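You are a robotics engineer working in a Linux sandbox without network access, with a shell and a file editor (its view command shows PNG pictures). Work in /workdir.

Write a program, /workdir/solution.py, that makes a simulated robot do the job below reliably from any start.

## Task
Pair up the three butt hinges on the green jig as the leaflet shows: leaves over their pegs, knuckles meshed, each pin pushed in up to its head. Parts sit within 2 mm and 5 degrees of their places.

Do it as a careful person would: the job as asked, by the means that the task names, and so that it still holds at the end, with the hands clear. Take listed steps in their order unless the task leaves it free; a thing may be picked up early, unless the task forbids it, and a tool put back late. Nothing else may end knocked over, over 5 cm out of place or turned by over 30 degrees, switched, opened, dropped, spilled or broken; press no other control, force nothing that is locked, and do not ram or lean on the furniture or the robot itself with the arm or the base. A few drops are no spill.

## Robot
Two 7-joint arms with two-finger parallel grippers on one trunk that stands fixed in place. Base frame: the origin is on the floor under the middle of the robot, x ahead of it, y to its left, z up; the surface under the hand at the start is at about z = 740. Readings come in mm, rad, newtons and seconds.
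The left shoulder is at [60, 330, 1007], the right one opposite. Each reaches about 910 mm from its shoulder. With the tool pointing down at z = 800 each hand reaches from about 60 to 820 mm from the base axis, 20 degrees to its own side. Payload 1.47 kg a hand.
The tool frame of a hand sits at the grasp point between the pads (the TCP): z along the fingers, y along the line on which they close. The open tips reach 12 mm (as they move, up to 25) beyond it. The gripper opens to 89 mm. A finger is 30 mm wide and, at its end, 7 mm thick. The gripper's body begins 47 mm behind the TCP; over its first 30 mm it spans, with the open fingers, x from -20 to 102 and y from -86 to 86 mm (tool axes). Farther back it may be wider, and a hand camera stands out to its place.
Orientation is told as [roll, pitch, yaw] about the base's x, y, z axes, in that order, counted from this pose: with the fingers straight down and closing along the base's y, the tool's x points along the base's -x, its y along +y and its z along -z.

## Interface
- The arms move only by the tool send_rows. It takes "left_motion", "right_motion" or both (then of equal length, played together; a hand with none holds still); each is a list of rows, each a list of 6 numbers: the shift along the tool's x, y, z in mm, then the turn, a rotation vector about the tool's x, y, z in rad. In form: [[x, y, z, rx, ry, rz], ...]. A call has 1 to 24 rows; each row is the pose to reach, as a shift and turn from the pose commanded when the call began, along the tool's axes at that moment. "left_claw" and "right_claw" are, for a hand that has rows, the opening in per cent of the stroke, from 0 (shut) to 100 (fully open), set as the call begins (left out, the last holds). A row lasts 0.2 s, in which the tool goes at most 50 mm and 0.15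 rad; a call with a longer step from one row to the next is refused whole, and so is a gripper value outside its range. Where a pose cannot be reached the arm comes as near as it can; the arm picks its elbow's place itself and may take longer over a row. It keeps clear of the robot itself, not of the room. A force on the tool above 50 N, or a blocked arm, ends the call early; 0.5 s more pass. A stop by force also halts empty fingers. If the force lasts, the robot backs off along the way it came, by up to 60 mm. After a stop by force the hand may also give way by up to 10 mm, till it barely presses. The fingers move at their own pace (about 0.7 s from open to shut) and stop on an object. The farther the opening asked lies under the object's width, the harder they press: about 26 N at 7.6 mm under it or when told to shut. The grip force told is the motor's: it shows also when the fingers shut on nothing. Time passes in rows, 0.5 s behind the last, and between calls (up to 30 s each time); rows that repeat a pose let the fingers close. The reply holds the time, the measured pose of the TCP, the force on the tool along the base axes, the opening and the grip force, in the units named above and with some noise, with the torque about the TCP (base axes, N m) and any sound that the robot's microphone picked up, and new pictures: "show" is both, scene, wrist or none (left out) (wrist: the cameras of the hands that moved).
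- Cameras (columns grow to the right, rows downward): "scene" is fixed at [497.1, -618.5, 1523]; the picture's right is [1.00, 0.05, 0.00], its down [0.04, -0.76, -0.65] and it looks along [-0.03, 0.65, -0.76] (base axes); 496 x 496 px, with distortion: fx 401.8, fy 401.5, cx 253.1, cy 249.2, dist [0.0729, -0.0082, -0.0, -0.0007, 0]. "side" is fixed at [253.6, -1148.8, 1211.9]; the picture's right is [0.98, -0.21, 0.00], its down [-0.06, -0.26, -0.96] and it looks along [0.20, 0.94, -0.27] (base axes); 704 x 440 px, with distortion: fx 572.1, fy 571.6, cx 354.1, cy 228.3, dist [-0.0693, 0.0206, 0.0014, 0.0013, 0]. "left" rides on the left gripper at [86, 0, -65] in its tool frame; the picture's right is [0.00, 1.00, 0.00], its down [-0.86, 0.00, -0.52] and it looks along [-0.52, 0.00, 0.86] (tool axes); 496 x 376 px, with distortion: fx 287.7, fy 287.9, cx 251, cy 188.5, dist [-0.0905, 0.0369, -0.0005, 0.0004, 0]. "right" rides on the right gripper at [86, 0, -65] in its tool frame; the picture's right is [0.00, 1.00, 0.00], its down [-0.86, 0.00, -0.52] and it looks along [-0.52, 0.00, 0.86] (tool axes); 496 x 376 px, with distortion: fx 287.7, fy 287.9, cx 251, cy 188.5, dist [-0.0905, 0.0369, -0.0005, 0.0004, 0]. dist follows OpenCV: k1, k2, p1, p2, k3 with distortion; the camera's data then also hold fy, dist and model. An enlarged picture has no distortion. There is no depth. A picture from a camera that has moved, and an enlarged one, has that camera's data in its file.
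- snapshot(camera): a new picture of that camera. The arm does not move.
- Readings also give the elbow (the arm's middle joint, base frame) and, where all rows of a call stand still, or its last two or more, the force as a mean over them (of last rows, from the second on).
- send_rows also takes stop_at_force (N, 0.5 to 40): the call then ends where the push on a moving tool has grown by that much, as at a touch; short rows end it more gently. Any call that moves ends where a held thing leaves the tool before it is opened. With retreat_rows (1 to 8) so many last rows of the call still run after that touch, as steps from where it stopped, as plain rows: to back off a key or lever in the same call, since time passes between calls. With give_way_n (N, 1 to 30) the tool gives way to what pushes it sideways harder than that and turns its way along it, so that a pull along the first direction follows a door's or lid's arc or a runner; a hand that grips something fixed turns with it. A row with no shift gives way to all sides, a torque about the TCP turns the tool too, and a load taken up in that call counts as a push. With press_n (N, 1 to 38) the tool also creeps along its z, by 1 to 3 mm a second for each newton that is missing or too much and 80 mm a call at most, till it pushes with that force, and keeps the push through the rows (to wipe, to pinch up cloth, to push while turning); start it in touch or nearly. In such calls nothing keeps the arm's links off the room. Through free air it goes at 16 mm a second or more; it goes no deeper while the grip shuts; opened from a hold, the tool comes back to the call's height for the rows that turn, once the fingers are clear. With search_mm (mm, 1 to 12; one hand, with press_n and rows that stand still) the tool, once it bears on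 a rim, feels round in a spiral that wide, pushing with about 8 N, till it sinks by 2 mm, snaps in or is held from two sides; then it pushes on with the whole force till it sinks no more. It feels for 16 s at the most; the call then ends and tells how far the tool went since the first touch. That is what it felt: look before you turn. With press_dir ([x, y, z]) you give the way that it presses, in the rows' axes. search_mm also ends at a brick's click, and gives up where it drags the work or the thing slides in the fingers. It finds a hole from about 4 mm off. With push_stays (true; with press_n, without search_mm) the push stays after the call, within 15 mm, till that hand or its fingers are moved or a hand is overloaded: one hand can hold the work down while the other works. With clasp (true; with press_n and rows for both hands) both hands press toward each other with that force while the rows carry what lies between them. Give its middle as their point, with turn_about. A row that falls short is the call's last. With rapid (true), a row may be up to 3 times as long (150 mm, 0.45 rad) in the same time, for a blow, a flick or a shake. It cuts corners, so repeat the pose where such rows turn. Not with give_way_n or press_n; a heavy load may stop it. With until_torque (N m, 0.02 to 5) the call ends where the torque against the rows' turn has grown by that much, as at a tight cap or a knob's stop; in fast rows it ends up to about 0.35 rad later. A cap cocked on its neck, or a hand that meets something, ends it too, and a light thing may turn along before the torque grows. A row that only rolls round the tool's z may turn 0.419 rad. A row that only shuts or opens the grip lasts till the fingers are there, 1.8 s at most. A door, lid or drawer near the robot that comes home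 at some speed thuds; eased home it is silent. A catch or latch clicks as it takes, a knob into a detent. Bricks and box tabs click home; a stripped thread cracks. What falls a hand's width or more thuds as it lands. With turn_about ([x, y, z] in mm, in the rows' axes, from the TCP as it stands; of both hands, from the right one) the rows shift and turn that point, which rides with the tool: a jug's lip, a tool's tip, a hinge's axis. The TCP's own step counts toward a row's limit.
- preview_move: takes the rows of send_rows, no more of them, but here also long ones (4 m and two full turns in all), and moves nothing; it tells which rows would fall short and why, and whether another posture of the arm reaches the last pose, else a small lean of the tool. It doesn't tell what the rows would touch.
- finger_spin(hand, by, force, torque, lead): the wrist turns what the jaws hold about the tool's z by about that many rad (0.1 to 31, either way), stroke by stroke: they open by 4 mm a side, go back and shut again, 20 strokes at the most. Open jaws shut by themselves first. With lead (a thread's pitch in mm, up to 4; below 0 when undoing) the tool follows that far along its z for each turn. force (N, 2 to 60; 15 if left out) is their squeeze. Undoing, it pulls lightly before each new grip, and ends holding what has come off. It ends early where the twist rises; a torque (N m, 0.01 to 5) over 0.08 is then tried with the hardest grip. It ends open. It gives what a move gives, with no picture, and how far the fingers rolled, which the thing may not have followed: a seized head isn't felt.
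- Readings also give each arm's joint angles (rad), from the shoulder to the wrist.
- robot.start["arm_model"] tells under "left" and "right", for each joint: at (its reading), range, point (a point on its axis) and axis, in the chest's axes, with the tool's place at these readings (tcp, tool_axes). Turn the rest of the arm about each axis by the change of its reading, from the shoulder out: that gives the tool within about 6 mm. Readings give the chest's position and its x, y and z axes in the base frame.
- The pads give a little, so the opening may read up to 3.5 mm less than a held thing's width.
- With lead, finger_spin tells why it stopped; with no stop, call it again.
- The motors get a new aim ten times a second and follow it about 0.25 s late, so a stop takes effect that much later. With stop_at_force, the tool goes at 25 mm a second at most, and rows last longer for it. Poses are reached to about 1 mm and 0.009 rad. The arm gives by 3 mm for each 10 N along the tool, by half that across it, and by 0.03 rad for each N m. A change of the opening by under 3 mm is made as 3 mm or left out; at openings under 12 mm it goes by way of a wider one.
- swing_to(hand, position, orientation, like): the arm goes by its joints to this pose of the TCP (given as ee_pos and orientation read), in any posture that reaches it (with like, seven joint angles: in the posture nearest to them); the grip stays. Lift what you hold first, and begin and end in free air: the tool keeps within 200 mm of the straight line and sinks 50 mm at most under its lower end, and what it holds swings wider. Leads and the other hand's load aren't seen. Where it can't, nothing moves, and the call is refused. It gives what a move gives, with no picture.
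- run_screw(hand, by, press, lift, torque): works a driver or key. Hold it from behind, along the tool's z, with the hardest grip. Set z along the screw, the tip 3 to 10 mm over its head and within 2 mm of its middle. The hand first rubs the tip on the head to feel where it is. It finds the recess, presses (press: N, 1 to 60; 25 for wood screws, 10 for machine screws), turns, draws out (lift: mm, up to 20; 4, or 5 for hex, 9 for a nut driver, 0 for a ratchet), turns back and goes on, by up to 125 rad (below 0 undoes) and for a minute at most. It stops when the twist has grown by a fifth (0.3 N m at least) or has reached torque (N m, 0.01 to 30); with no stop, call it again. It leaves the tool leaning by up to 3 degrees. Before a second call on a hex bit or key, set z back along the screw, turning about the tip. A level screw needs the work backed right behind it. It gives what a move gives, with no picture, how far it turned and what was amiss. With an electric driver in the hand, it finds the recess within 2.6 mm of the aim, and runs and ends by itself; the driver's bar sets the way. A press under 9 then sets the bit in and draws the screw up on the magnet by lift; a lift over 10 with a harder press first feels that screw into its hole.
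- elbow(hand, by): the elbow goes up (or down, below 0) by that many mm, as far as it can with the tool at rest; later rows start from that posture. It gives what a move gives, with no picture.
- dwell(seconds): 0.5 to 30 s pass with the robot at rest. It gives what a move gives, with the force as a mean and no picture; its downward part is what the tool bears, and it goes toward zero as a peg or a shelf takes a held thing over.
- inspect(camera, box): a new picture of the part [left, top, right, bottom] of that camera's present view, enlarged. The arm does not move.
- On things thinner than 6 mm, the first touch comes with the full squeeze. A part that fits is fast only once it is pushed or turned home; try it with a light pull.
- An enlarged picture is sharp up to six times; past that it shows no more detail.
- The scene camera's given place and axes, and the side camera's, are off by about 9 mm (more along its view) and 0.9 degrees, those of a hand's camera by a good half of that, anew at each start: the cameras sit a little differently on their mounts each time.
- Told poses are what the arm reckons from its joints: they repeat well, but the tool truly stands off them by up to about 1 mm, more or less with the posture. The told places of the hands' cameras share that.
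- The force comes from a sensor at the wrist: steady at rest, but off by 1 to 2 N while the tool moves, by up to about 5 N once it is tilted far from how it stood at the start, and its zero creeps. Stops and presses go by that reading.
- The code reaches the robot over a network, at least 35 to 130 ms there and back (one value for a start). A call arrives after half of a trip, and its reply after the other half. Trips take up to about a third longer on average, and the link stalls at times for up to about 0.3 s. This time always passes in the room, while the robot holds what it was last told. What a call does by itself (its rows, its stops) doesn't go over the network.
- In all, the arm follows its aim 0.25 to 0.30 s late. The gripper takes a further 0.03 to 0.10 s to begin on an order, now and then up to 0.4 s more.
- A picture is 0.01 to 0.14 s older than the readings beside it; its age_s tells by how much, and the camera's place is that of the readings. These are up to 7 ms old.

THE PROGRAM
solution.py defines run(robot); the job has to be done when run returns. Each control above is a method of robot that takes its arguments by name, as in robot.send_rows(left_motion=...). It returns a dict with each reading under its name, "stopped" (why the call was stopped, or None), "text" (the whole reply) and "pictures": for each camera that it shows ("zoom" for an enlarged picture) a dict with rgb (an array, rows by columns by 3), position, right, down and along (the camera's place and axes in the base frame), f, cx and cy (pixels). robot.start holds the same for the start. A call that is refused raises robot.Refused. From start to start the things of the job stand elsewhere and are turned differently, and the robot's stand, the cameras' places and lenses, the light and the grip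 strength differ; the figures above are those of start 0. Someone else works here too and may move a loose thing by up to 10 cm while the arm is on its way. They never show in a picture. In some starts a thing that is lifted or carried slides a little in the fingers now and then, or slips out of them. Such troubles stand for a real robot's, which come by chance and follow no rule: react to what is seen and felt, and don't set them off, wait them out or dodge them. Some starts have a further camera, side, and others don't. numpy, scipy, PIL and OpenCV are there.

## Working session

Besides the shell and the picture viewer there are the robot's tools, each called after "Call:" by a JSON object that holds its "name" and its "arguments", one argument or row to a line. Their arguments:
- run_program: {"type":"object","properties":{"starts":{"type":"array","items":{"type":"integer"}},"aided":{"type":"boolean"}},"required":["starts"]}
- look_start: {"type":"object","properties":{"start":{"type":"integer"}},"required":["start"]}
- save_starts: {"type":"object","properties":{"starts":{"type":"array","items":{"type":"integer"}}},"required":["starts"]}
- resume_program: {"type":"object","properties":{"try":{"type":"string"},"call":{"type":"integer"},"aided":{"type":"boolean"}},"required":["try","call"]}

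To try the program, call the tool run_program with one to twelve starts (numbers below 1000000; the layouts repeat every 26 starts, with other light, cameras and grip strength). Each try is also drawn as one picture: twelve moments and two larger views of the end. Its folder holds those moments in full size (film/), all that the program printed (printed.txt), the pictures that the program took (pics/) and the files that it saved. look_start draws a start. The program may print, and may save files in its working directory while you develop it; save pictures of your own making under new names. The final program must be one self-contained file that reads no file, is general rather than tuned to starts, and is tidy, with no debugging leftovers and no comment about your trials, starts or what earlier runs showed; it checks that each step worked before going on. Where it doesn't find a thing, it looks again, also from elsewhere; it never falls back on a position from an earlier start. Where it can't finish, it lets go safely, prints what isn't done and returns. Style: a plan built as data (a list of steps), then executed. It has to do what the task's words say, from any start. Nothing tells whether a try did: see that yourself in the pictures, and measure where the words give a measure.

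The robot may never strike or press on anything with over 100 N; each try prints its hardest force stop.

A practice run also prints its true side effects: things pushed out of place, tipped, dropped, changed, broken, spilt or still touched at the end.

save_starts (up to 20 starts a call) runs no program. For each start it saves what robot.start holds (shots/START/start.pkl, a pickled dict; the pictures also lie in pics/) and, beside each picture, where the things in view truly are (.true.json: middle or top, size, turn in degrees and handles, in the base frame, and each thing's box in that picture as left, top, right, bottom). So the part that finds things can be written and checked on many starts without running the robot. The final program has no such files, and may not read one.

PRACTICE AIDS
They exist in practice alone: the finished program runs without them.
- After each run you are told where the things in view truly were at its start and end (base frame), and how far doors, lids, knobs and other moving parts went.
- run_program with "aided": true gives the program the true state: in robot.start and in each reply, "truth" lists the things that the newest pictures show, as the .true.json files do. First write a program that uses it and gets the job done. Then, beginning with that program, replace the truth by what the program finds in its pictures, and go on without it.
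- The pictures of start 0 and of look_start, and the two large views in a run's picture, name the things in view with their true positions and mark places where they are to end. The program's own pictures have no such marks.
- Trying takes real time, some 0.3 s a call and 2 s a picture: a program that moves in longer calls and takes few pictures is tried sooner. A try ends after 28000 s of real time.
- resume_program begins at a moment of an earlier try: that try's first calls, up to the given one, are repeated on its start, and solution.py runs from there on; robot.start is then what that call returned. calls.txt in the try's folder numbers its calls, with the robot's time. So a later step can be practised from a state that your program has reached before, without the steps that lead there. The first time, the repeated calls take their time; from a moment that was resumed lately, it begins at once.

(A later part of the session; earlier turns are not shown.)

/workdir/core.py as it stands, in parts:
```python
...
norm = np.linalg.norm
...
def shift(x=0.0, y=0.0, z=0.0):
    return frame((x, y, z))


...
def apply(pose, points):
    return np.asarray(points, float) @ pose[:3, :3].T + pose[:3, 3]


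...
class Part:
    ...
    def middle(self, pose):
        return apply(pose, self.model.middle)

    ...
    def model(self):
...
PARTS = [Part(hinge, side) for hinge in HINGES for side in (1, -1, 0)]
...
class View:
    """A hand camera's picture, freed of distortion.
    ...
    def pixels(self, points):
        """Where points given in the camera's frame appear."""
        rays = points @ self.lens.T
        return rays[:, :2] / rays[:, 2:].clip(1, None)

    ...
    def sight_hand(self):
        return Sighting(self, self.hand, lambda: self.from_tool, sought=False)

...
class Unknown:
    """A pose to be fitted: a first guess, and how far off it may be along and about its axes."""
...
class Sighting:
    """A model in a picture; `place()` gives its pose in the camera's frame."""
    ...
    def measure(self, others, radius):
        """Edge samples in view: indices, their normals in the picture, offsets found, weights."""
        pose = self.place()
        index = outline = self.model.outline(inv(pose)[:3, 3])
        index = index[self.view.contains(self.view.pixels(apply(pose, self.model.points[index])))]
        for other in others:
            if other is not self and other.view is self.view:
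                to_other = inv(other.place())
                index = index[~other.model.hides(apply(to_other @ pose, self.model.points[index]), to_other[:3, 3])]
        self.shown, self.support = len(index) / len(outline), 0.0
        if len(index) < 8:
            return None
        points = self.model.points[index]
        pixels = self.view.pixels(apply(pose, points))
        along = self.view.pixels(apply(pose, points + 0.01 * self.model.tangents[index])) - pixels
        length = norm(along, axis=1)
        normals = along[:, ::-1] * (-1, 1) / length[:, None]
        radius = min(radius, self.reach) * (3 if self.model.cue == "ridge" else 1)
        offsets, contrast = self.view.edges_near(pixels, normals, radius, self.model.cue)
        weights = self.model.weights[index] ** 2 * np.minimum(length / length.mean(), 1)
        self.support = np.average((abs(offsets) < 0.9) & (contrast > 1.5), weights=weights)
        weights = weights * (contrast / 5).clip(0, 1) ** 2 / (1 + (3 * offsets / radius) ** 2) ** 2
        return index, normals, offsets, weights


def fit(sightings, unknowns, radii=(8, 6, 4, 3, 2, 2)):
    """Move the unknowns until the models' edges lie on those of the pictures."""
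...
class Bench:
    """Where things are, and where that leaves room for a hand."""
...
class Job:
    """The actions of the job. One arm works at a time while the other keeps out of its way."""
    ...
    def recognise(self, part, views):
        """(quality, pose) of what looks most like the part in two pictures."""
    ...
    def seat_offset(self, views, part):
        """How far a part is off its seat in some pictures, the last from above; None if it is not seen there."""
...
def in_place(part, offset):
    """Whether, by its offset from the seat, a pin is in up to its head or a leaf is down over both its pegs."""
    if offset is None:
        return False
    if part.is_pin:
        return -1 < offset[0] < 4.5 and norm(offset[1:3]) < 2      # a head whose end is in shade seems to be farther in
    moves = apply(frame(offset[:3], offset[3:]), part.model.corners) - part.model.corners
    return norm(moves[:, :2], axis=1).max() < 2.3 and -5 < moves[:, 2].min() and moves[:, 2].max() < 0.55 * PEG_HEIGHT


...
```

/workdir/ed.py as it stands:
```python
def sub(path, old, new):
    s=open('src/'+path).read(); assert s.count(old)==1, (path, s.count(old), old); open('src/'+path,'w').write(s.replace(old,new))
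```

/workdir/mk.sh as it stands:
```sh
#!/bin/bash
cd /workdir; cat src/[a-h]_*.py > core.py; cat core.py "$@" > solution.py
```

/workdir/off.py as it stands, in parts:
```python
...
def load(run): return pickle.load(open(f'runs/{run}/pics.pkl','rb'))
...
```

```bash
cd /workdir; sed -n 86,125p runs/053_start107/dev.txt | cut -c1-190; grep -h "HELD.*" runs/053_start107/dev.txt | cut -c1-120 | head -60 | tail -45; cat > t40.py <<'E'
import pickle,cv2,numpy as np,sys
P=pickle.load(open(sys.argv[1]+'/pics.pkl','rb'))
ims=[cv2.resize(p['pic']['rgb'][...,::-1],(744,564),interpolation=cv2.INTER_CUBIC) for p in P if p['call'] in map(int,sys.argv[2:])]
cv2.imwrite('v/t40.png',np.hstack(ims))
E
python t40.py runs/053_start107 107 108; sed -n 100,112p runs/053_start107/calls.txt | cut -c1-150
```

```text
   f80 confirm [0.0 0.0 0.0|0 0 0] (457 30 747 h-0 p-2 r0) sup 0.69/1.0 0.75/1.0 0.89/1.0 0.57/1.0
  RECOG c127 steel pin q 0.73 v4 (457 30 747 h-0 p-2 r0) truth-est [ 0.6 -0.4 -0.4] yaw -1 tilt 11
  GRIP right fitting_grip yaw -0.00 lean 0.71 roll -0.00 width 13 spare 10 ease 1.00
   f81 grasp [0.6 0.5 -0.5|0 3 -5]  sup 0.53/1.0
   c132 grasp r [445.5  30.5 770.2] err [-0.1 0.3 1.0|-0 3 -0] F [-0.4, -0.3, -0.1] gap 23.2  
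   c133 gap 12.9 F [-0.1, -0.2, -0.1] 
   c135 CROSS r dip 0 z 832 [ 0.36 -1.44  0.62  2.1 ]
   JIG c138 [-0.4  0.2 -0.9] sup 0.88 tries 1 
   JIG c139 [-0.2  0.3  0.1] sup 0.73 tries 1 
   f87 measure_load [0.1 -0.0 -0.1|-0 -1 -0] [0.5 -0.5 -0.0|-0 0 1]  sup 0.88/0.4 0.64/0.5 0.73/0.5 0.57/0.9
  HELD c139 [0.5 -0.5 -0.0|4 0 1] sups 60 32 57 truth-est [0.1 0.6 0.7] yaw -0 tilt 12 
   JIG c141 [ 0.4 -0.   0.1] sup 0.73 tries 1 
   f92 measure_load [0.0 0.0 -0.0|1 -1 -0] [0.2 0.2 0.3|1 -0 0] [-0.3 -0.1 -1.5|0 -14 1]  sup 0.73/0.3 0.76/0.4 0.71/0.3 0.87/0.8 0.91/0.8 0.81/0.7 0.61/0.9 1.00/1.0
  HELD c142 [-0.3 -0.1 -1.5|2 -14 1] sups 81 77 79 truth-est [0.4 0.6 1.5] yaw -0 tilt 11 
   c143 enter_pin r [509.7 189.4 805. ] err [0.2 -0.2 0.1|-2 -1 2] F [-0.4, 0.0, -0.4] gap 12.9  
   c145 enter_pin r [589.4 189.6 805.1] err [-1.1 -0.0 -0.3|-3 -3 2] F [-1.0, -1.3, -1.4] gap 12.9  
   c147 gap 23.7 F [-0.2, 0.0, 0.2] 
   JIG c152 [-0.5 -0.1 -0. ] sup 0.77 tries 1 
   f94 seat_offset [-0.5 -0.1 1.0|10 16 2]  sup 0.80/0.9
  SEAT c152 steel three-knuckle leaf [-0.5 -0.1 1.0|10 16 2] truth-est [ 0.2 -0.3  0.5] yaw 0 tilt 0
   JIG c152 [-0.1 -0.1  0.3] sup 0.77 tries 1 
   f96 seat_offset [0.3 0.1 -0.1|-5 3 -7]  sup 0.81/0.9
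  SEAT c152 steel two-knuckle leaf [0.3 0.1 -0.1|-5 3 -7] truth-est [ 0.5 -0.3  0.1] yaw -0 tilt 0
   JIG c152 [-0.1  0.1  0.1] sup 0.81 tries 1 
   f98 seat_offset [0.6 0.2 -0.0|0 -0 0]  sup 0.35/0.3
   f99 seat_offset [0.3 0.1 -0.0|-0 -0 0]  sup 0.29/0.3
   f100 seat_offset [-0.3 0.1 -0.0|0 0 0]  sup 0.30/0.3
   f101 seat_offset [-1.0 0.1 0.0|0 0 0]  sup 0.25/0.3
  SEAT c152 steel pin [-11.4 0.2 -0.0|0 -0 0] truth-est [-10.5  -0.4   0.2] yaw -0 tilt 13
   c156 push_home r [558.7 188.8 792.8] err [0.3 0.5 0.5|1 -6 1] F [-0.5, -0.2, -0.2] gap 0.0  
   TRUTH c157 steel button-head pin [646.0, 188.0, 780.0] -90.0 -> [654.0, 188.0, 780.0] -90.0 tilt 11
   c157 push_home r [573.  188.1 791.6] err [-0.8 -0.2 -0.8|-2 3 -1] F [-0.2, 0.2, -0.2] gap 0.0  
   c158 push_home r [577.1 188.3 792.2] err [-2.7 -0.0 -0.2|-3 -2 -2] F [-5.7, -2.2, 1.0] gap 0.0  
   JIG c163 [ 0.1 -0.  -0.3] sup 0.76 tries 1 
   f103 seat_offset [-0.1 0.2 -0.0|21 -1 8]  sup 0.88/0.9
  SEAT c163 steel three-knuckle leaf [-0.1 0.2 -0.0|21 -1 8] truth-est [ 0.1 -0.3  0.7] yaw 0 tilt 0
   JIG c163 [-0.1  0.   0.3] sup 0.76 tries 1 
   f105 seat_offset [0.3 -0.0 -0.4|-10 1 -7]  sup 0.81/0.8
  SEAT c163 steel two-knuckle leaf [0.3 -0.0 -0.4|-10 1 -7] truth-est [ 0.4 -0.4  0.1] yaw -0 tilt 0
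   JIG c163 [-0.  0.  0.] sup 0.80 tries 1 
  HELD c52 [-0.4 -0.4 0.4|-11 1 -2] sups 85 52 56 truth-est [ 1.  -0.1  0.9] yaw 0 tilt 0 
  HELD c54 [0.0 -0.1 0.1|-12 -2 2] sups 83 51 57 truth-est [ 0.7 -0.5  0.4] yaw -0 tilt 0 
  HELD c79 [-0.1 0.1 -0.2|-11 4 -2] sups 86 57 57 truth-est [ 0.6 -0.4  0.1] yaw -0 tilt 0 
  HELD c81 [-0.0 0.0 -0.1|-9 8 1] sups 83 57 54 truth-est [ 0.9 -0.  -0.2] yaw -0 tilt 0 
  HELD c139 [0.5 -0.5 -0.0|4 0 1] sups 60 32 57 truth-est [0.1 0.6 0.7] yaw -0 tilt 12 
  HELD c142 [-0.3 -0.1 -1.5|2 -14 1] sups 81 77 79 truth-est [0.4 0.6 1.5] yaw -0 tilt 11 
  HELD c181 [-0.2 0.3 0.3|23 8 -2] sups 88 54 52 truth-est [1.1 0.3 0. ] yaw -0 tilt 1 
  HELD c183 [0.0 -0.0 -0.0|4 1 0] sups 88 55 55 truth-est [ 0.8 -0.4  0.1] yaw -0 tilt 1 
  HELD c208 [0.0 -0.0 0.3|-7 -1 3] sups 82 55 46 truth-est [ 1.2 -0.2  0.3] yaw -0 tilt 2 
  HELD c210 [0.1 -0.0 0.2|-5 -4 2] sups 78 54 52 truth-est [ 1.2 -0.1  0. ] yaw -0 tilt 0 
  HELD c236 [0.4 -0.2 -1.1|6 -11 13] sups 79 75 67 truth-est [ 0.3 -0.9  1.2] yaw 0 tilt 11 
  HELD c239 [0.1 -0.5 0.8|5 2 10] sups 96 91 87 truth-est [ 0.8 -0.1  0.4] yaw -1 tilt 11 
  HELD c277 [-0.3 -0.1 -0.6|-9 10 -2] sups 85 42 47 truth-est [ 1.  -0.1  1.2] yaw 0 tilt 0 
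  HELD c279 [-0.1 -0.0 -0.1|0 1 -0] sups 87 45 54 truth-est [ 0.9 -0.4  0.7] yaw 0 tilt 1 
  HELD c304 [0.0 -0.5 -1.3|-0 17 -6] sups 82 43 48 truth-est [ 1.3 -0.9  1.1] yaw -1 tilt 1 
  HELD c306 [-0.0 0.0 -0.1|-3 3 1] sups 82 46 53 truth-est [ 1.1 -0.7  0.2] yaw -0 tilt 1 
  HELD c332 [-0.2 0.6 -1.2|-5 -47 5] sups 90 70 71 truth-est [ 0.9 -0.5 -0.7] yaw 0 tilt 13 SLID
  HELD c335 [0.3 0.0 0.9|6 43 -1] sups 92 85 85 truth-est [ 0.2 -0.4  0.6] yaw -1 tilt 13 SLID
  HELD c338 [-0.0 -0.0 -0.0|-1 2 0] sups 93 85 88 truth-est [ 0.  -0.3 -0.2] yaw 0 tilt 12 
100 168.5 s send_rows
101 169.9 s send_rows
102 171.1 s send_rows
103 172.4 s send_rows
104 174.4 s swing_to
105 177.2 s swing_to
106 177.3 s inspect
107 177.5 s snapshot
108 180.6 s swing_to
109 181.8 s send_rows
110 183.5 s swing_to
111 184.7 s send_rows
112 187.8 s send_rows
```

```bash
cd /workdir; python t40.py runs/053_start107 107 139
```

```text
(no output)
```

View /workdir/v/t40.png

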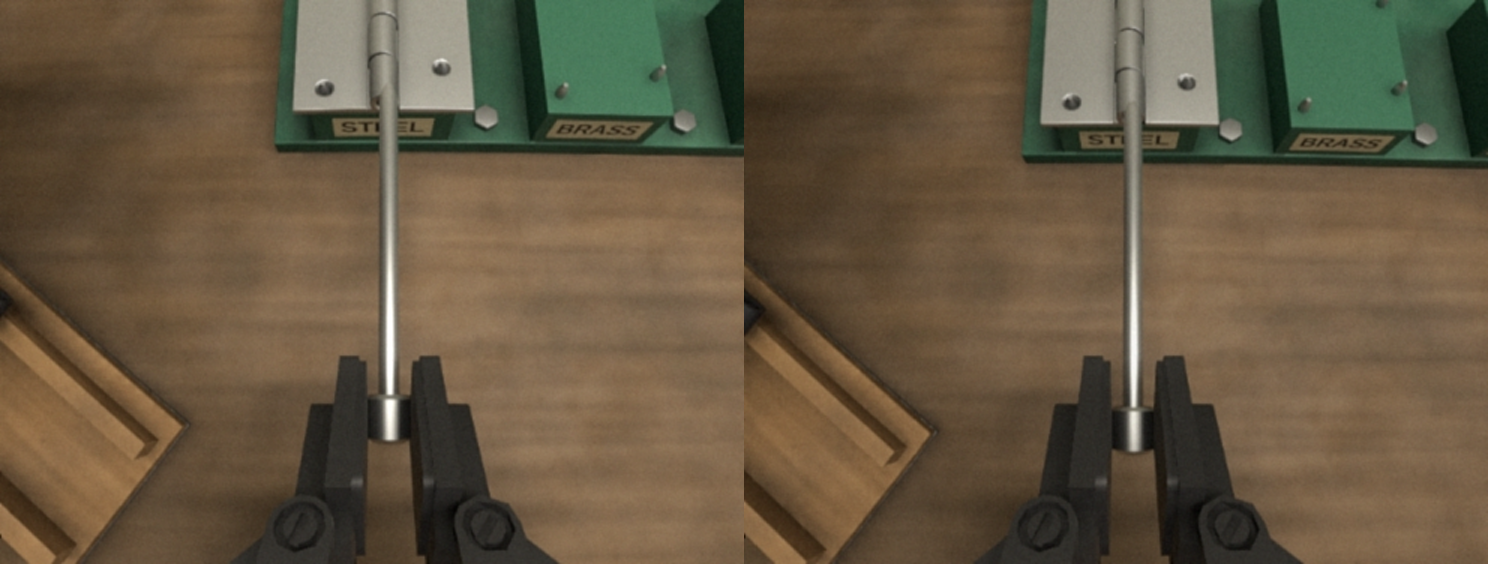

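```bash
cd /workdir; cat > t41.py <<'E'
import pickle,cv2,numpy as np,sys,glob
from core import *
np.set_printoptions(precision=2,suppress=True,linewidth=200)
out=[]
for d in sorted(glob.glob('runs/05[0-3]_*')):
    try: P=pickle.load(open(d+'/pics.pkl','rb'))
    except Exception: continue
    for p in P:
        if p['who']=='measure_load' and p['load'] and PARTS[p['load'][0]].is_pin and 'dist' in p['pic']:
            view=View(p['pic'],p['gap'],p['mount']); part=PARTS[p['load'][0]]
            r=[]
            for slide in (0,-5,5):
                hold=Unknown(p['load'][1]@shift(x=slide),(3,1,2),(0.03,0.06,0.02))
                s=Sighting(view,part.model,lambda: view.from_tool@hold.pose)
                fit([s,view.sight_hand()],[hold]); r.append(s.support)
            out.append((max(r),d,p['call'],str(part),np.array(r),hold.offset))
out.sort(key=lambda o:o[0])
print(len(out))
for o in out[:25]: print(f'{o[0]:.2f}',*o[1:5])
print(np.percentile([o[0] for o in out],[1,5,10,50]))
E
python t41.py
```

```text
280
0.42 runs/053_start107 107 steel pin [0.41 0.39 0.42]
0.55 runs/053_start116 107 steel pin [0.54 0.5  0.55]
0.56 runs/053_start113 107 steel pin [0.56 0.51 0.56]
0.57 runs/052_start87 107 steel pin [0.57 0.54 0.52]
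0.60 runs/051_start60 103 steel pin [0.6  0.57 0.54]
0.60 runs/053_start107 139 steel pin [0.6  0.32 0.57]
0.61 runs/052_start87 109 steel pin [0.59 0.57 0.61]
0.61 runs/050_start56 105 steel pin [0.61 0.55 0.61]
0.61 runs/053_start106 107 steel pin [0.61 0.61 0.6 ]
0.62 runs/051_start83 101 steel pin [0.62 0.58 0.53]
0.62 runs/053_start116 109 steel pin [0.62 0.56 0.52]
0.62 runs/052_start90 107 steel pin [0.62 0.55 0.53]
0.63 runs/053_start107 141 steel pin [0.63 0.51 0.59]
0.63 runs/050_start52 150 steel pin [0.62 0.54 0.63]
0.64 runs/051_start78 169 steel pin [0.62 0.58 0.64]
0.64 runs/052_start89 129 steel pin [0.64 0.63 0.64]
0.65 runs/052_start84 109 steel pin [0.59 0.58 0.65]
0.66 runs/052_start83 107 steel pin [0.59 0.5  0.66]
0.66 runs/051_start79 101 steel pin [0.65 0.66 0.66]
0.67 runs/051_start78 171 steel pin [0.67 0.51 0.61]
0.67 runs/053_start115 107 steel pin [0.6  0.64 0.67]
0.67 runs/052_start86 204 brass pin [0.67 0.63 0.58]
0.68 runs/052_start81 107 steel pin [0.68 0.6  0.61]
0.68 runs/051_start79 198 brass pin [0.68 0.59 0.53]
0.68 runs/053_start109 107 steel pin [0.68 0.63 0.64]
[0.57 0.64 0.69 0.87]
```

```bash
cd /workdir; cat > t42.py <<'E'
import pickle,cv2,numpy as np,sys,glob
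from core import *
np.set_printoptions(precision=2,suppress=True,linewidth=200)
ims=[]
for d,c in (('runs/053_start107',107),('runs/053_start116',107),('runs/053_start113',107),('runs/052_start87',107)):
    p=[p for p in pickle.load(open(d+'/pics.pkl','rb')) if p['call']==c][0]
    view=View(p['pic'],p['gap'],p['mount']); part=PARTS[p['load'][0]]
    hold=Unknown(p['load'][1],(3,1,2),(0.03,0.06,0.02))
    s=Sighting(view,part.model,lambda: view.from_tool@hold.pose); ss=[s,view.sight_hand()]
    fit(ss,[hold]); print(hold.offset,s.support)
    r=s.measure(ss,2); sc=4
    im=cv2.resize(view.image[...,::-1].astype('uint8'),None,fx=sc,fy=sc,interpolation=cv2.INTER_CUBIC)
    for q,o,n in zip(view.pixels(apply(s.place(),s.model.points[r[0]])),r[2],r[1]):
        x,y=np.round((q+.5)*sc-.5).astype(int); im[y:y+2,x:x+2]=(0,255,0) if abs(o)<.9 else (0,0,255)
        x,y=np.round((q+o*n+.5)*sc-.5).astype(int); im[y:y+2,x:x+2]=(255,255,0)
    ims.append(im[180:1250,880:1180])
cv2.imwrite('v/t42.png',np.hstack(ims))
E
python t42.py
```

```text
[ 0.74  0.2  -0.13  0.   -0.   -0.01] 0.4064907644803299
[ 0.6  -0.02 -0.19 -0.    0.01 -0.  ] 0.5414744745630232
[ 0.25 -0.37  0.01  0.    0.    0.01] 0.5581316992448279
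[ 0.85  0.05 -0.17 -0.    0.01 -0.01] 0.5733666637322488
```

View /workdir/v/t42.png

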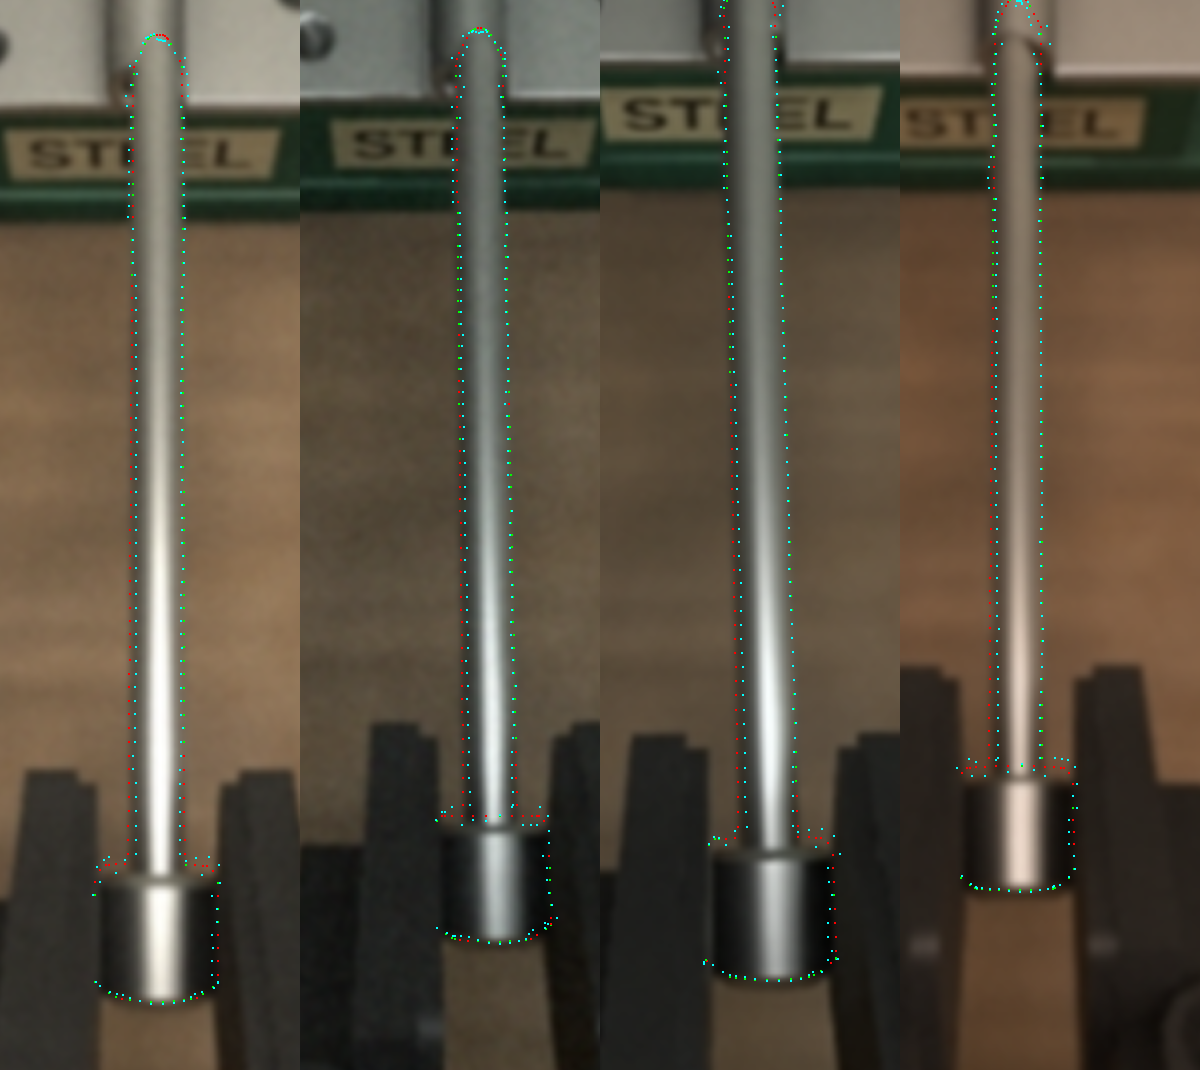

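```bash
cd /workdir; echo grasp; grep -H " grasp \[" runs/05[0-3]_*/dev.txt | sed 's/runs.//; s/.dev.txt//' | awk '{s=$NF; split(s,a,"/"); print a[1], $1, $2}' | sort -n | head -12
echo recog; grep -H "RECOG.*pin q" runs/05[1-3]_*/dev.txt | sed 's/runs.//; s/.dev.txt//' | awk '{print $7, $0}' | sort -n | cut -c1-150 | head -24
cat > t43.py <<'E'
import glob,re
out=[]
for f in sorted(glob.glob('runs/05[0-3]_*/dev.txt')):
    L=open(f).read().split('\n')
    for i,l in enumerate(L):
        if l.startswith('  SEAT') and 'pin' in l:
            s=[]; j=i-1
            while 'seat_offset' in L[j] and len(s)<4:
                m=re.findall(r'(\d\.\d\d)/',L[j]); s.append(min(map(float,m)) if m else 0); j-=1
            out.append((max(s) if s else -1,f[5:-8],l[:110]))
out.sort()
for o in out[:20]: print(*o)
print(len(out))
E
python t43.py
```

```text
grasp
0.47 053_start62: f96
0.53 053_start107: f81
0.56 053_start62: f9
0.57 052_start62: f9
0.62 050_start56: f104
0.64 053_start107: f65
0.65 052_start83: f41
0.66 051_start83: f48
0.66 052_start90: f41
0.67 050_start56: f52
0.67 052_start89: f109
0.68 053_start110: f112
recog
0.00 052_start62:  RECOG c134 steel pin q 0.00 v2 False 
0.00 052_start62:  RECOG c144 steel pin q 0.00 v2 False 
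0.00 052_start62:  RECOG c150 steel pin q 0.00 v2 False 
0.00 052_start62:  RECOG c190 steel pin q 0.00 v2 False 
0.00 052_start62:  RECOG c200 steel pin q 0.00 v2 False 
0.00 052_start62:  RECOG c206 steel pin q 0.00 v2 False 
0.00 052_start62:  RECOG c246 steel pin q 0.00 v2 False 
0.00 052_start62:  RECOG c256 steel pin q 0.00 v2 False 
0.00 052_start62:  RECOG c268 steel pin q 0.00 v2 False 
0.00 052_start62:  RECOG c275 steel pin q 0.00 v2 False 
0.00 052_start62:  RECOG c311 steel pin q 0.00 v2 False 
0.00 052_start62:  RECOG c321 steel pin q 0.00 v2 False 
0.00 052_start62:  RECOG c327 steel pin q 0.00 v2 False 
0.00 052_start62:  RECOG c339 steel pin q 0.00 v2 False 
0.00 052_start62:  RECOG c352 steel pin q 0.00 v2 False 
0.00 052_start62:  RECOG c381 steel pin q 0.00 v2 False 
0.00 052_start62:  RECOG c391 steel pin q 0.00 v2 False 
0.00 052_start62:  RECOG c403 steel pin q 0.00 v2 False 
0.00 052_start62:  RECOG c416 steel pin q 0.00 v2 False 
0.00 052_start62:  RECOG c445 steel pin q 0.00 v2 False 
0.00 052_start62:  RECOG c455 steel pin q 0.00 v2 False 
0.00 052_start62:  RECOG c467 steel pin q 0.00 v2 False 
0.00 052_start62:  RECOG c503 steel pin q 0.00 v2 False 
0.00 052_start62:  RECOG c513 steel pin q 0.00 v2 False 
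-1 052_start62   SEAT c123 steel pin False truth-est [-11.4  14.3  -0.6] yaw 10 tilt 11
-1 052_start62   SEAT c127 steel pin False truth-est [-11.5  14.4  -0.3] yaw 10 tilt 11
-1 052_start62   SEAT c183 steel pin False truth-est [-11.4  14.3  -0.3] yaw 10 tilt 11
-1 052_start62   SEAT c239 steel pin False truth-est [-11.5  14.4  -0.5] yaw 10 tilt 11
-1 052_start62   SEAT c304 steel pin False truth-est [-11.2  14.2  -0.4] yaw 10 tilt 11
-1 052_start62   SEAT c374 steel pin False truth-est [-11.4  14.2  -0.6] yaw 10 tilt 11
-1 052_start62   SEAT c438 steel pin False truth-est [-11.4  14.4  -0.6] yaw 10 tilt 11
-1 052_start62   SEAT c496 steel pin False truth-est [-11.3  14.3  -0.6] yaw 10 tilt 11
0.02 051_start81   SEAT c250 brass pin False truth-est [-89.2  -0.5 -35.4] yaw 2 tilt 35
0.02 051_start81   SEAT c307 brass pin False truth-est [-89.2  -0.9 -35.1] yaw 2 tilt 35
0.02 051_start81   SEAT c326 brass pin False truth-est [-89.2  -0.6 -35.4] yaw 2 tilt 35
0.02 051_start81   SEAT c345 brass pin False truth-est [-89.1  -0.6 -35.3] yaw 2 tilt 35
0.03 051_start81   SEAT c269 brass pin [-69.4 -0.1 -0.0|0 0 3] truth-est [-89.1  -0.7 -35.5] yaw 2 tilt 35
0.03 051_start81   SEAT c288 brass pin False truth-est [-89.2  -0.7 -35.5] yaw 2 tilt 35
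0.26 051_start81   SEAT c254 brass pin [-71.1 -0.0 0.0|-0 0 0] truth-est [-89.3  -0.6 -35.6] yaw 2 tilt 35
0.33 051_start81   SEAT c284 brass pin [-69.6 -0.1 0.0|0 -0 0] truth-est [-89.2  -0.7 -35.6] yaw 2 tilt 35
0.35 053_start107   SEAT c152 steel pin [-11.4 0.2 -0.0|0 -0 0] truth-est [-10.5  -0.4   0.2] yaw -0 tilt 13
0.37 051_start81   SEAT c330 brass pin [-67.0 0.0 0.0|0 -0 0] truth-est [-89.   -0.7 -35.2] yaw 2 tilt 35
0.41 051_start81   SEAT c292 brass pin [-69.9 0.0 -0.0|-0 0 1] truth-est [-89.2  -0.6 -35.5] yaw 2 tilt 35
0.41 051_start81   SEAT c322 brass pin [-71.4 0.1 0.0|0 0 3] truth-est [-89.2  -0.6 -35.4] yaw 2 tilt 35
366
```

```bash
cd /workdir; echo recog; grep -H "RECOG.*pin q" runs/05[1-3]_*/dev.txt | grep -v 052_start62 | sed 's/runs.//; s/.dev.txt//' | awk '{print $7, $0}' | sort -n | cut -c1-150 | head -30
sed -i "s/for o in out\[:20\]/for o in [o for o in out if o[1] not in ('052_start62','051_start81')][:20]/" t43.py; python t43.py; grep -n -B12 -A8 "f96 grasp" runs/053_start62/dev.txt | cut -c1-160
```

```text
recog
0.73 053_start107:  RECOG c121 steel pin q 0.73 v2 (457 30 746 h-0 p-2 r-0) truth-est [ 0.8 -0.6  0.6] yaw -1 tilt 11
0.73 053_start107:  RECOG c127 steel pin q 0.73 v4 (457 30 747 h-0 p-2 r0) truth-est [ 0.6 -0.4 -0.4] yaw -1 tilt 11
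0.80 051_start83:  RECOG c89 steel pin q 0.80 v2 (712 -177 768 h0 p-1 r0) truth-est [-1.1  0.2 -2.2] yaw -0 tilt 11
0.81 053_start107:  RECOG c95 steel pin q 0.81 v2 (658 -162 765 h6 p0 r0) truth-est [ 0.2 -0.1  0. ] yaw -0 tilt 11
0.84 052_start81:  RECOG c428 black pin q 0.84 v4 (627 -69 749 h-13 p-4 r0) truth-est [-0.4 -1.3 -1.4] yaw -177 tilt 146
0.84 052_start87:  RECOG c95 steel pin q 0.84 v2 (702 -197 765 h6 p0 r0) truth-est [-1.1  0.   0.3] yaw 0 tilt 11
0.84 052_start90:  RECOG c95 steel pin q 0.84 v2 (597 -149 765 h25 p-0 r0) truth-est [ 0.2 -0.4  0.4] yaw -0 tilt 11
0.85 052_start85:  RECOG c320 black pin q 0.85 v4 (577 -5 747 h-2 p-3 r-0) truth-est [ 0.6 -0.  -0.6] yaw 0 tilt 12
0.87 053_start62:  RECOG c147 steel pin q 0.87 v4 (550 -185 748 h-3 p-2 r0) truth-est [-1.   0.4 -1.7] yaw -0 tilt 11
0.88 052_start84:  RECOG c97 steel pin q 0.88 v2 (632 -249 765 h10 p0 r0) truth-est [ 0.4  0.2 -0.5] yaw -0 tilt 11
0.88 053_start62:  RECOG c124 steel pin q 0.88 v4 (583 -186 748 h0 p-2 r0) truth-est [-1.1  0.7 -1.2] yaw -1 tilt 15
0.89 053_start108:  RECOG c95 steel pin q 0.89 v2 (633 -303 765 h26 p0 r0) truth-est [-0.   0.1  0. ] yaw 0 tilt 11
0.90 051_start63:  RECOG c186 brass pin q 0.90 v2 (580 -272 766 h-7 p0 r0) truth-est [ 0.4  1.1 -1.3] yaw -0 tilt 11
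0.90 051_start63:  RECOG c282 black pin q 0.90 v2 (574 -322 765 h-7 p-0 r-0) truth-est [0.1 0.2 0.1] yaw -0 tilt 11
0.90 053_start109:  RECOG c215 brass pin q 0.90 v4 (708 -226 766 h0 p0 r0) truth-est [ 0.1  0.8 -0.8] yaw -0 tilt 2
0.91 052_start88:  RECOG c95 steel pin q 0.91 v2 (619 -249 765 h5 p0 r0) truth-est [ 0.4 -0.2 -0.5] yaw 0 tilt 11
0.91 053_start110:  RECOG c173 steel pin q 0.91 v4 (553 88 747 h-0 p-2 r-0) truth-est [ 0.2  0.7 -0.4] yaw -1 tilt 6
0.91 053_start116:  RECOG c95 steel pin q 0.91 v2 (597 -149 765 h25 p0 r-0) truth-est [ 0.1  0.1 -0. ] yaw 0 tilt 11
0.91 053_start62:  RECOG c112 steel pin q 0.91 v2 (583 -186 747 h-0 p-2 r0) truth-est [-1.1  1.  -0.8] yaw -1 tilt 15
0.91 053_start62:  RECOG c118 steel pin q 0.91 v2 (583 -186 746 h-0 p-2 r0) truth-est [-0.9  0.8  0.1] yaw -1 tilt 15
0.92 052_start81:  RECOG c421 black pin q 0.92 v2 (627 -69 747 h-12 p-3 r-0) truth-est [-0.5 -1.1 -0.5] yaw -178 tilt 146
0.92 052_start83:  RECOG c294 black pin q 0.92 v2 (713 -277 766 h0 p0 r0) truth-est [-0.5  1.  -0.6] yaw -0 tilt 11
0.92 052_start83:  RECOG c95 steel pin q 0.92 v2 (712 -177 765 h0 p0 r0) truth-est [-1.2  0.4 -0.5] yaw -0 tilt 11
0.92 053_start111:  RECOG c95 steel pin q 0.92 v2 (694 -152 766 h10 p0 r0) truth-est [ 0.2 -0.4 -1. ] yaw -0 tilt 11
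0.93 051_start60:  RECOG c284 black pin q 0.93 v2 (703 -371 765 h8 p0 r-0) truth-est [ 1.6  0.4 -0.3] yaw -1 tilt 11
0.93 051_start60:  RECOG c91 steel pin q 0.93 v2 (690 -272 766 h8 p0 r0) truth-est [ 1.4  0.5 -0.9] yaw -1 tilt 11
0.93 051_start83:  RECOG c285 black pin q 0.93 v2 (713 -277 766 h0 p0 r-0) truth-est [-0.5  1.  -1.3] yaw 1 tilt 11
0.93 052_start104:  RECOG c288 black pin q 0.93 v2 (640 -260 765 h-4 p0 r-0) truth-est [0.5 1.1 0.1] yaw -0 tilt 11
0.93 052_start105:  RECOG c316 black pin q 0.93 v2 (703 -352 764 h0 p-0 r0) truth-est [-0.6  0.3  0.8] yaw -0 tilt 11
0.93 052_start81:  RECOG c415 black pin q 0.93 v2 (627 -69 747 h-12 p-3 r0) truth-est [-0.4 -1.3 -0.3] yaw -178 tilt 146
0.35 053_start107   SEAT c152 steel pin [-11.4 0.2 -0.0|0 -0 0] truth-est [-10.5  -0.4   0.2] yaw -0 tilt 13
0.43 050_start52   SEAT c432 black pin [-28.2 0.1 -0.6|-0 1 -0] truth-est [-28.7  -2.2  -2.2] yaw -0 tilt 12
0.44 051_start60   SEAT c116 steel pin [-10.6 0.2 -0.0|0 -0 0] truth-est [-9.2  0.1 -0.3] yaw 0 tilt 11
0.44 052_start87   SEAT c123 steel pin [-9.5 0.2 0.0|0 -0 0] truth-est [-11.6   0.1  -0.6] yaw -0 tilt 11
0.46 052_start83   SEAT c123 steel pin [-7.5 0.0 -0.0|-0 0 -0] truth-est [-10.9   0.1  -1.7] yaw 0 tilt 11
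0.5 052_start90   SEAT c120 steel pin [-10.7 -0.0 -0.0|0 0 0] truth-est [-11.4  -0.3   0.2] yaw 0 tilt 10
0.5 053_start113   SEAT c120 steel pin [-9.6 0.2 -0.0|0 -0 -0] truth-est [-10.   -0.6   0.2] yaw -0 tilt 11
0.52 052_start85   SEAT c120 steel pin [-9.8 -0.0 -0.0|-0 0 -0] truth-est [-11.2  -0.4  -0.5] yaw 0 tilt 11
0.53 052_start90   SEAT c330 steel pin [0.7 0.0 -0.0|0 -0 -0] truth-est [-0.6 -0.1  0.1] yaw 0 tilt 11
0.54 050_start56   SEAT c490 steel pin [0.5 -0.1 -0.0|0 -0 0] truth-est [ 0.5  1.1 -0.2] yaw 0 tilt 11
0.54 052_start88   SEAT c120 steel pin [-10.3 0.1 -0.0|0 -0 -0] truth-est [-9.7 -0.4  0.5] yaw 0 tilt 11
0.55 052_start81   SEAT c120 steel pin [-10.7 -0.1 -0.0|-0 -0 0] truth-est [-11.2  -0.4   0.2] yaw 0 tilt 11
0.55 052_start86   SEAT c120 steel pin [-10.7 -0.1 -0.0|0 -0 -0] truth-est [-11.2  -0.3  -0.2] yaw -0 tilt 11
0.55 053_start108   SEAT c120 steel pin [-10.5 0.1 0.0|-0 0 0] truth-est [-11.6   0.2   0.4] yaw 0 tilt 11
0.56 050_start52   SEAT c167 steel pin [-10.5 -0.0 0.0|0 -0 -0] truth-est [-10.9  -2.6  -2.2] yaw -0 tilt 11
0.57 052_start84   SEAT c122 steel pin [-15.1 -0.1 -0.0|-0 -0 -0] truth-est [-15.1   0.3  -0.2] yaw -0 tilt 11
0.57 052_start84   SEAT c126 steel pin [-15.0 -0.2 -0.1|-0 0 -0] truth-est [-15.1   0.3  -0.2] yaw -0 tilt 11
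0.57 053_start108   SEAT c131 steel pin [0.5 -0.0 0.0|-0 0 0] truth-est [0.2 0.2 0.7] yaw 0 tilt 11
0.57 053_start109   SEAT c131 steel pin [3.0 -0.2 0.0|0 0 0] truth-est [1.1 1.  0. ] yaw 0 tilt 11
0.57 053_start110   SEAT c199 steel pin [-10.4 -0.1 -0.0|0 -0 -0] truth-est [-10.1   0.5   0.6] yaw 0 tilt 12
366
139-   f88 seat_offset [-0.0 0.0 -0.7|-4 1 -1]  sup 0.88/0.9
140-  SEAT c183 steel two-knuckle leaf [-0.0 0.0 -0.7|-4 1 -1] truth-est [-1.3  0.2 -0.6] yaw 0 tilt 0
141-   JIG c183 [-0.   0.  -0.1] sup 0.89 tries 1 
142-   f90 seat_offset [-0.1 0.1 0.0|0 0 -0]  sup 0.44/0.2
143-   f91 seat_offset [0.6 0.1 -0.0|-0 -0 -0]  sup 0.66/0.2
144-   f92 seat_offset [-0.3 0.1 0.0|-0 -0 -0]  sup 0.66/0.2
145-   f93 seat_offset [-1.2 0.1 0.0|0 0 -0]  sup 0.63/0.2
146-  SEAT c183 steel pin [0.6 0.1 -0.0|-0 -0 -0] truth-est [-1.3  0.1 -0.4] yaw 0 tilt 12
147-== lay the brass three-knuckle leaf over its pegs call 183 t 294.2
148-   f94 recognise [0.2 -0.3 -0.7|-0 -1 -28] (445 196 761 h18 p0 r-0) sup 0.82/1.0 0.83/1.0
149-  RECOG c191 brass three-knuckle leaf q 0.87 v2 (445 196 761 h18 p0 r-0) truth-est [-5.5  1.5  0.8] yaw 1 tilt 0
150-  GRIP left fitting_grip yaw 0.32 lean 0.15 roll -0.14 width 41 spare 10 ease 1.00
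151:   f96 grasp [0.4 1.4 -0.1|1 -7 1]  sup 0.47/1.0
152-   c196 grasp l [436.9 212.  784.1] err [0.9 -0.3 -0.1|-2 -3 -0] F [0.2, 0.6, 0.4] gap 51.5  
153-   c197 gap 41.3 F [0.5, 0.5, 0.2] 
154-   c199 CROSS l dip 0 z 825 [0.12 0.1  0.35 0.55]
155-   JIG c201 [-0.3  0.1 -1.7] sup 0.72 tries 1 
156-   f101 measure_load [-0.0 0.0 0.0|0 1 0] [-0.2 -0.8 -1.7|-1 12 1]  sup 0.82/0.5 0.80/0.6 0.68/0.8 0.24/0.1 0.71/1.0
157-  HELD c201 [-0.2 -0.8 -1.7|-1 12 1] sups 71 44 39 truth-est [-4.3  0.6  3.1] yaw -0 tilt 0 
158-   JIG c203 [-0.1 -0.1 -0.1] sup 0.76 tries 1 
159-   f106 measure_load [-0.0 -0.0 0.0|0 0 -0] [0.1 -0.0 0.0|1 -1 1]  sup 0.82/0.5 0.85/0.5 0.69/0.8 0.73/1.0
```

```bash
cd /workdir; cat > t44.py <<'E'
import pickle,cv2,numpy as np,sys,glob
from core import *
np.set_printoptions(precision=2,suppress=True,linewidth=200)
rows=[]
for d in sorted(glob.glob('runs/05[1-3]_*')):
    try: P=pickle.load(open(d+'/pics.pkl','rb'))
    except Exception: continue
    res={}
    for p in P:
        if p['who']=='measure_load' and p['load'] and PARTS[p['load'][0]].is_pin and 'dist' in p['pic']:
            view=View(p['pic'],p['gap'],p['mount']); part=PARTS[p['load'][0]]
            hold=Unknown(p['load'][1],(3,1,2),(0.03,0.06,0.02))
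            s=Sighting(view,part.model,lambda: view.from_tool@hold.pose); ss=[s,view.sight_hand()]
            fit(ss,[hold]); idx,n,o,w=s.measure(ss,3)
            pts=part.model.points[idx]; m=(pts[:,0]>5)&(pts[:,0]<60)
            out=view.pixels(apply(s.place(),pts))-view.pixels(apply(s.place(),pts*(1,0,0)))
            sg=np.sign((out*n).sum(1)); l=out[:,0]<0
            res.setdefault(part.hinge.finish,[]).append((np.median((o*sg)[m&l])+np.median((o*sg)[m&~l]))/2)
    print(d[5:],' '.join(f'{k} {np.mean(v):.2f}' for k,v in res.items()))
E
python t44.py
```

```text
051_start58 steel -0.33 brass -0.28 black -0.14
051_start60 steel -0.67 brass -0.45 black -0.10
051_start61 steel -0.60 brass -0.29 black -0.14
051_start62 
051_start63 steel -0.42 brass -0.22 black -0.02
051_start64 steel -0.52 brass -0.25 black -0.21
051_start78 steel -0.58 brass -0.39 black -0.07
051_start79 steel -0.53 brass -0.62 black -0.14
051_start80 steel -0.56 brass -0.24 black -0.06
051_start81 steel -0.61 brass -0.23
051_start82 steel -0.17 brass -0.38 black -0.13
051_start83 steel -0.88 brass -0.37 black -0.01
052_start104 steel -0.62 brass -0.46 black -0.15
052_start105 steel -0.44 brass -0.61 black -0.20
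052_start62 steel -0.55
052_start81 steel -0.62 brass -0.33 black -0.27
052_start83 steel -0.67 brass -0.39 black -0.24
052_start84 steel -0.59 brass -0.47 black -0.12
052_start85 steel -0.57 brass -0.65 black -0.28
052_start86 steel -0.68 brass -0.59 black -0.14
052_start87 steel -0.73 brass -0.49 black -0.21
052_start88 steel -0.49 brass -0.44 black -0.10
052_start89 steel -0.58 brass -0.47 black -0.08
052_start90 steel -0.85 brass -0.63 black -0.14
053_start106 steel -0.58 brass -0.20 black -0.04
053_start107 steel -0.97 brass -0.48 black -0.09
053_start108 steel -0.54 brass -0.37 black -0.05
053_start109 steel -0.54 brass -0.35 black -0.08
053_start110 steel -0.65 brass -0.50 black -0.07
053_start111 steel -0.55 brass -0.38 black -0.08
053_start112 steel -0.61 brass -0.27 black -0.06
053_start113 steel -0.77 brass -0.34 black -0.09
053_start114 steel -0.55 brass -0.31 black -0.16
053_start115 steel -0.57 brass -0.39 black -0.11
053_start116 steel -0.82 brass -0.46 black -0.12
053_start62 steel -0.45 brass -0.13 black -0.00
```

```bash
cd /workdir; cp -r src old/src_053; cp core.py core_old.py; python - <<'E'
from ed import sub
sub('c_vision.py','''self.model.cue)
        weights = self''','''self.model.cue)
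        if self.model.cue == "hue":     # a bright thing's hue fades before its outline is reached
            outward = self.view.pixels(apply(pose, points + 0.01 * sum(self.model.normals)[index])) - pixels
            offsets += 0.5 * np.sign((outward * normals).sum(1))
        weights = self''')
E
./mk.sh src/z_dev.py
cat > t45.py <<'E'
import pickle,cv2,numpy as np,sys,glob,importlib
C=importlib.import_module(sys.argv[1]); globals().update({k:v for k,v in vars(C).items() if not k.startswith('__')})
from types import SimpleNamespace as NS
np.set_printoptions(precision=2,suppress=True,linewidth=200)
def tname(p): return str(p).replace('pin','button-head pin')
def mkjob(p):
    j=Job.__new__(Job); j.bench=Bench(); j.bench.seated={PARTS[i] for i in p['seated']}; j.bench.lies={PARTS[i]:l for i,l in p['lies'].items()}
    j.arm=NS(jig=p['jig'],wood=p['wood']); return j
V=lambda p: View(p['pic'],p['gap'],p['mount'])
R=dict(held=[],seat=[],true=[],false=[],grasp=[])
for d in sorted(glob.glob('runs/05[2-3]_*')):
    try: P=pickle.load(open(d+'/pics.pkl','rb'))
    except Exception: continue
    nf=0
    for i,p in enumerate(P):
        if 'dist' not in p['pic']: continue
        T={t['name']:t for t in p['truth'] or []}
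        if p['who']=='measure_load' and p['load'] and p['load'][0] in (2,5):
            view=V(p); part=PARTS[p['load'][0]]
            hold=Unknown(p['load'][1],(3,1,2),(0.03,0.06,0.02))
            s=Sighting(view,part.model,lambda: view.from_tool@hold.pose)
            fit([s,view.sight_hand()],[hold]); R['held'].append((s.support,d,p['call'],hold.offset[0]))
        if p['who']=='check':
            for k in (2,5):
                part=PARTS[k]; t=T.get(tname(part))
                seat=p['jig']@part.seat
                if t and norm((np.array(t['centre'])-part.middle(seat))[1:])<5 and abs(p['pose'][1,3]-seat[1,3])<20 and k-1 in p['seated'] and abs(t['centre'][0]-part.middle(seat)[0])<20:
                    j=mkjob(p); view=V(p); sups=[]
                    f0=C.fit
                    def f(s,u,*a):
                        f0(s,u,*a)
                        if s[0].model is part.model: sups.append(s[0].support)
                    C.fit=f
                    try: o=j.seat_offset([view],part)
                    finally: C.fit=f0
                    lt=T[tname(PARTS[k-2])]['centre'][0]
                    R['seat'].append((max(sups,default=0),d,p['call'],None if o is None else o[0]-(t['centre'][0]-lt+7-0.5)))
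        if p['who']=='examine' and i+1<len(P) and P[i+1]['who']=='examine' and P[i-1]['who']!='examine':
            views=[V(p),V(P[i+1])]; cam=views[0].camera; spot=(apply(cam,(0,0,230))+apply(views[1].camera,(0,0,230)))/2
            for k in (2,5):
                part=PARTS[k]; t=T.get(tname(part)); j=mkjob(p)
                if t and norm((np.array(t['centre'])-spot)[:2])<25 and part not in j.bench.seated:
                    q,pose=j.recognise(part,views); R['true'].append((q,d,p['call'],None if pose is None else norm(part.middle(pose)-t['centre'])))
                elif (not t or norm((np.array(t['centre'])-spot)[:2])>170) and nf<2 and (p['call']*7+k)%5==0:
                    nf+=1
                    q,pose=j.recognise(part,views)
                    if pose is None or not t or norm(part.middle(pose)-t['centre'])>12: R['false'].append((q,d,p['call'],str(part)))
pickle.dump(R,open(f't45_{sys.argv[1]}.pkl','wb'))
for k,v in R.items():
    if v:
        v.sort(key=lambda o:o[0]*(-1 if k=='false' else 1)); print(k,len(v),np.array([o[0] for o in v[:12]]),'median',np.median([o[0] for o in v]).round(2))
print('seat x err',np.percentile([o[3] for o in R['seat'] if o[3] is not None],[0,5,50,95,100]),sum(o[3] is None for o in R['seat']))
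print('true err',np.percentile([o[3] for o in R['true'] if o[3] is not None],[50,95,100]))
E
(OMP_NUM_THREADS=1 python t45.py core_old > t45a.log 2>&1 &) ; OMP_NUM_THREADS=1 timeout 560 python t45.py core > t45b.log 2>&1; sleep 10; tail t45a.log t45b.log
```

```text
==> t45a.log <==
held 108 [0.41 0.54 0.56 0.57 0.58 0.59 0.59 0.59 0.6  0.6  0.61 0.62] median 0.8
seat 138 [0.33 0.44 0.49 0.5  0.5  0.52 0.53 0.53 0.53 0.55 0.56 0.57] median 0.8
true 58 [0.   0.   0.   0.   0.   0.   0.   0.73 0.81 0.84 0.84 0.88] median 0.97
false 48 [0.44 0.4  0.   0.   0.   0.   0.   0.   0.   0.   0.   0.  ] median 0.0
seat x err [-0.41 -0.22  0.56  2.03  3.1 ] 0
true err [0.96 2.17 2.8 ]

==> t45b.log <==
held 108 [0.68 0.68 0.68 0.71 0.72 0.73 0.73 0.73 0.74 0.74 0.74 0.75] median 0.85
seat 138 [0.43 0.51 0.55 0.56 0.57 0.59 0.61 0.63 0.63 0.65 0.65 0.66] median 0.86
true 58 [0.   0.   0.   0.   0.   0.   0.   0.8  0.81 0.83 0.83 0.84] median 0.96
false 48 [0.44 0.4  0.   0.   0.   0.   0.   0.   0.   0.   0.   0.  ] median 0.0
seat x err [-0.91 -0.45  0.25  1.75  2.86] 0
true err [1.11 2.37 2.75]
```

```bash
cd /workdir; cat > t46.py <<'E'
import pickle,glob,numpy as np
from core import *
from types import SimpleNamespace as NS
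np.set_printoptions(precision=2,suppress=True,linewidth=200)
def tname(p): return str(p).replace('pin','button-head pin')
out={2:[],5:[],8:[]}
for d in sorted(glob.glob('runs/05[1-3]_*')):
    try: P=pickle.load(open(d+'/pics.pkl','rb'))
    except Exception: continue
    for p in P:
        if p['who']!='check' or 'dist' not in p['pic']: continue
        T={t['name']:t for t in p['truth'] or []}
        for k in out:
            part=PARTS[k]; t=T.get(tname(part)); seat=p['jig']@part.seat; l=T.get(tname(PARTS[k-2]))
            if t and l and abs(p['pose'][1,3]-seat[1,3])<20 and k-1 in p['seated'] and abs(t['centre'][0]-l['centre'][0]+6.5)<2 and abs(t['centre'][2]-780)<1:
                j=Job.__new__(Job); j.bench=Bench(); j.bench.seated={PARTS[i] for i in p['seated']}; j.arm=NS(jig=p['jig'],wood=p['wood'])
                o=j.seat_offset([View(p['pic'],p['gap'],p['mount'])],part)
                out[k].append(np.nan if o is None else o[0])
for k,v in out.items(): v=np.sort(v); print(k,len(v),v[:8],np.median(v),v[-6:])
E
python t46.py
```

```text
2 81 [-0.29 -0.03 -0.03 -0.01  0.14  0.15  0.16  0.16] 0.46884638692658787 [2.43 2.43 2.46 2.47 2.52 2.55]
5 65 [-0.59 -0.58 -0.51 -0.5  -0.49 -0.48 -0.47 -0.46] 0.05368475140745037 [0.29 0.29 0.31 0.69 0.7  0.98]
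8 33 [-0.11 -0.08 -0.05 -0.04 -0.02 -0.02  0.01  0.03] 0.07856803087529782 [0.23 0.25 0.27 0.27 0.32 0.4 ]
```

```bash
cd /workdir; python - <<'E'
from ed import sub
sub('g_job.py','return -1 < offset[0] < 4.5 and norm(offset[1:3]) < 2      #','return -1.3 < offset[0] < 4.5 and norm(offset[1:3]) < 2    #')
E
./mk.sh src/z_dev.py; awk 'length>120' core.py
```

```text
(no output)
```

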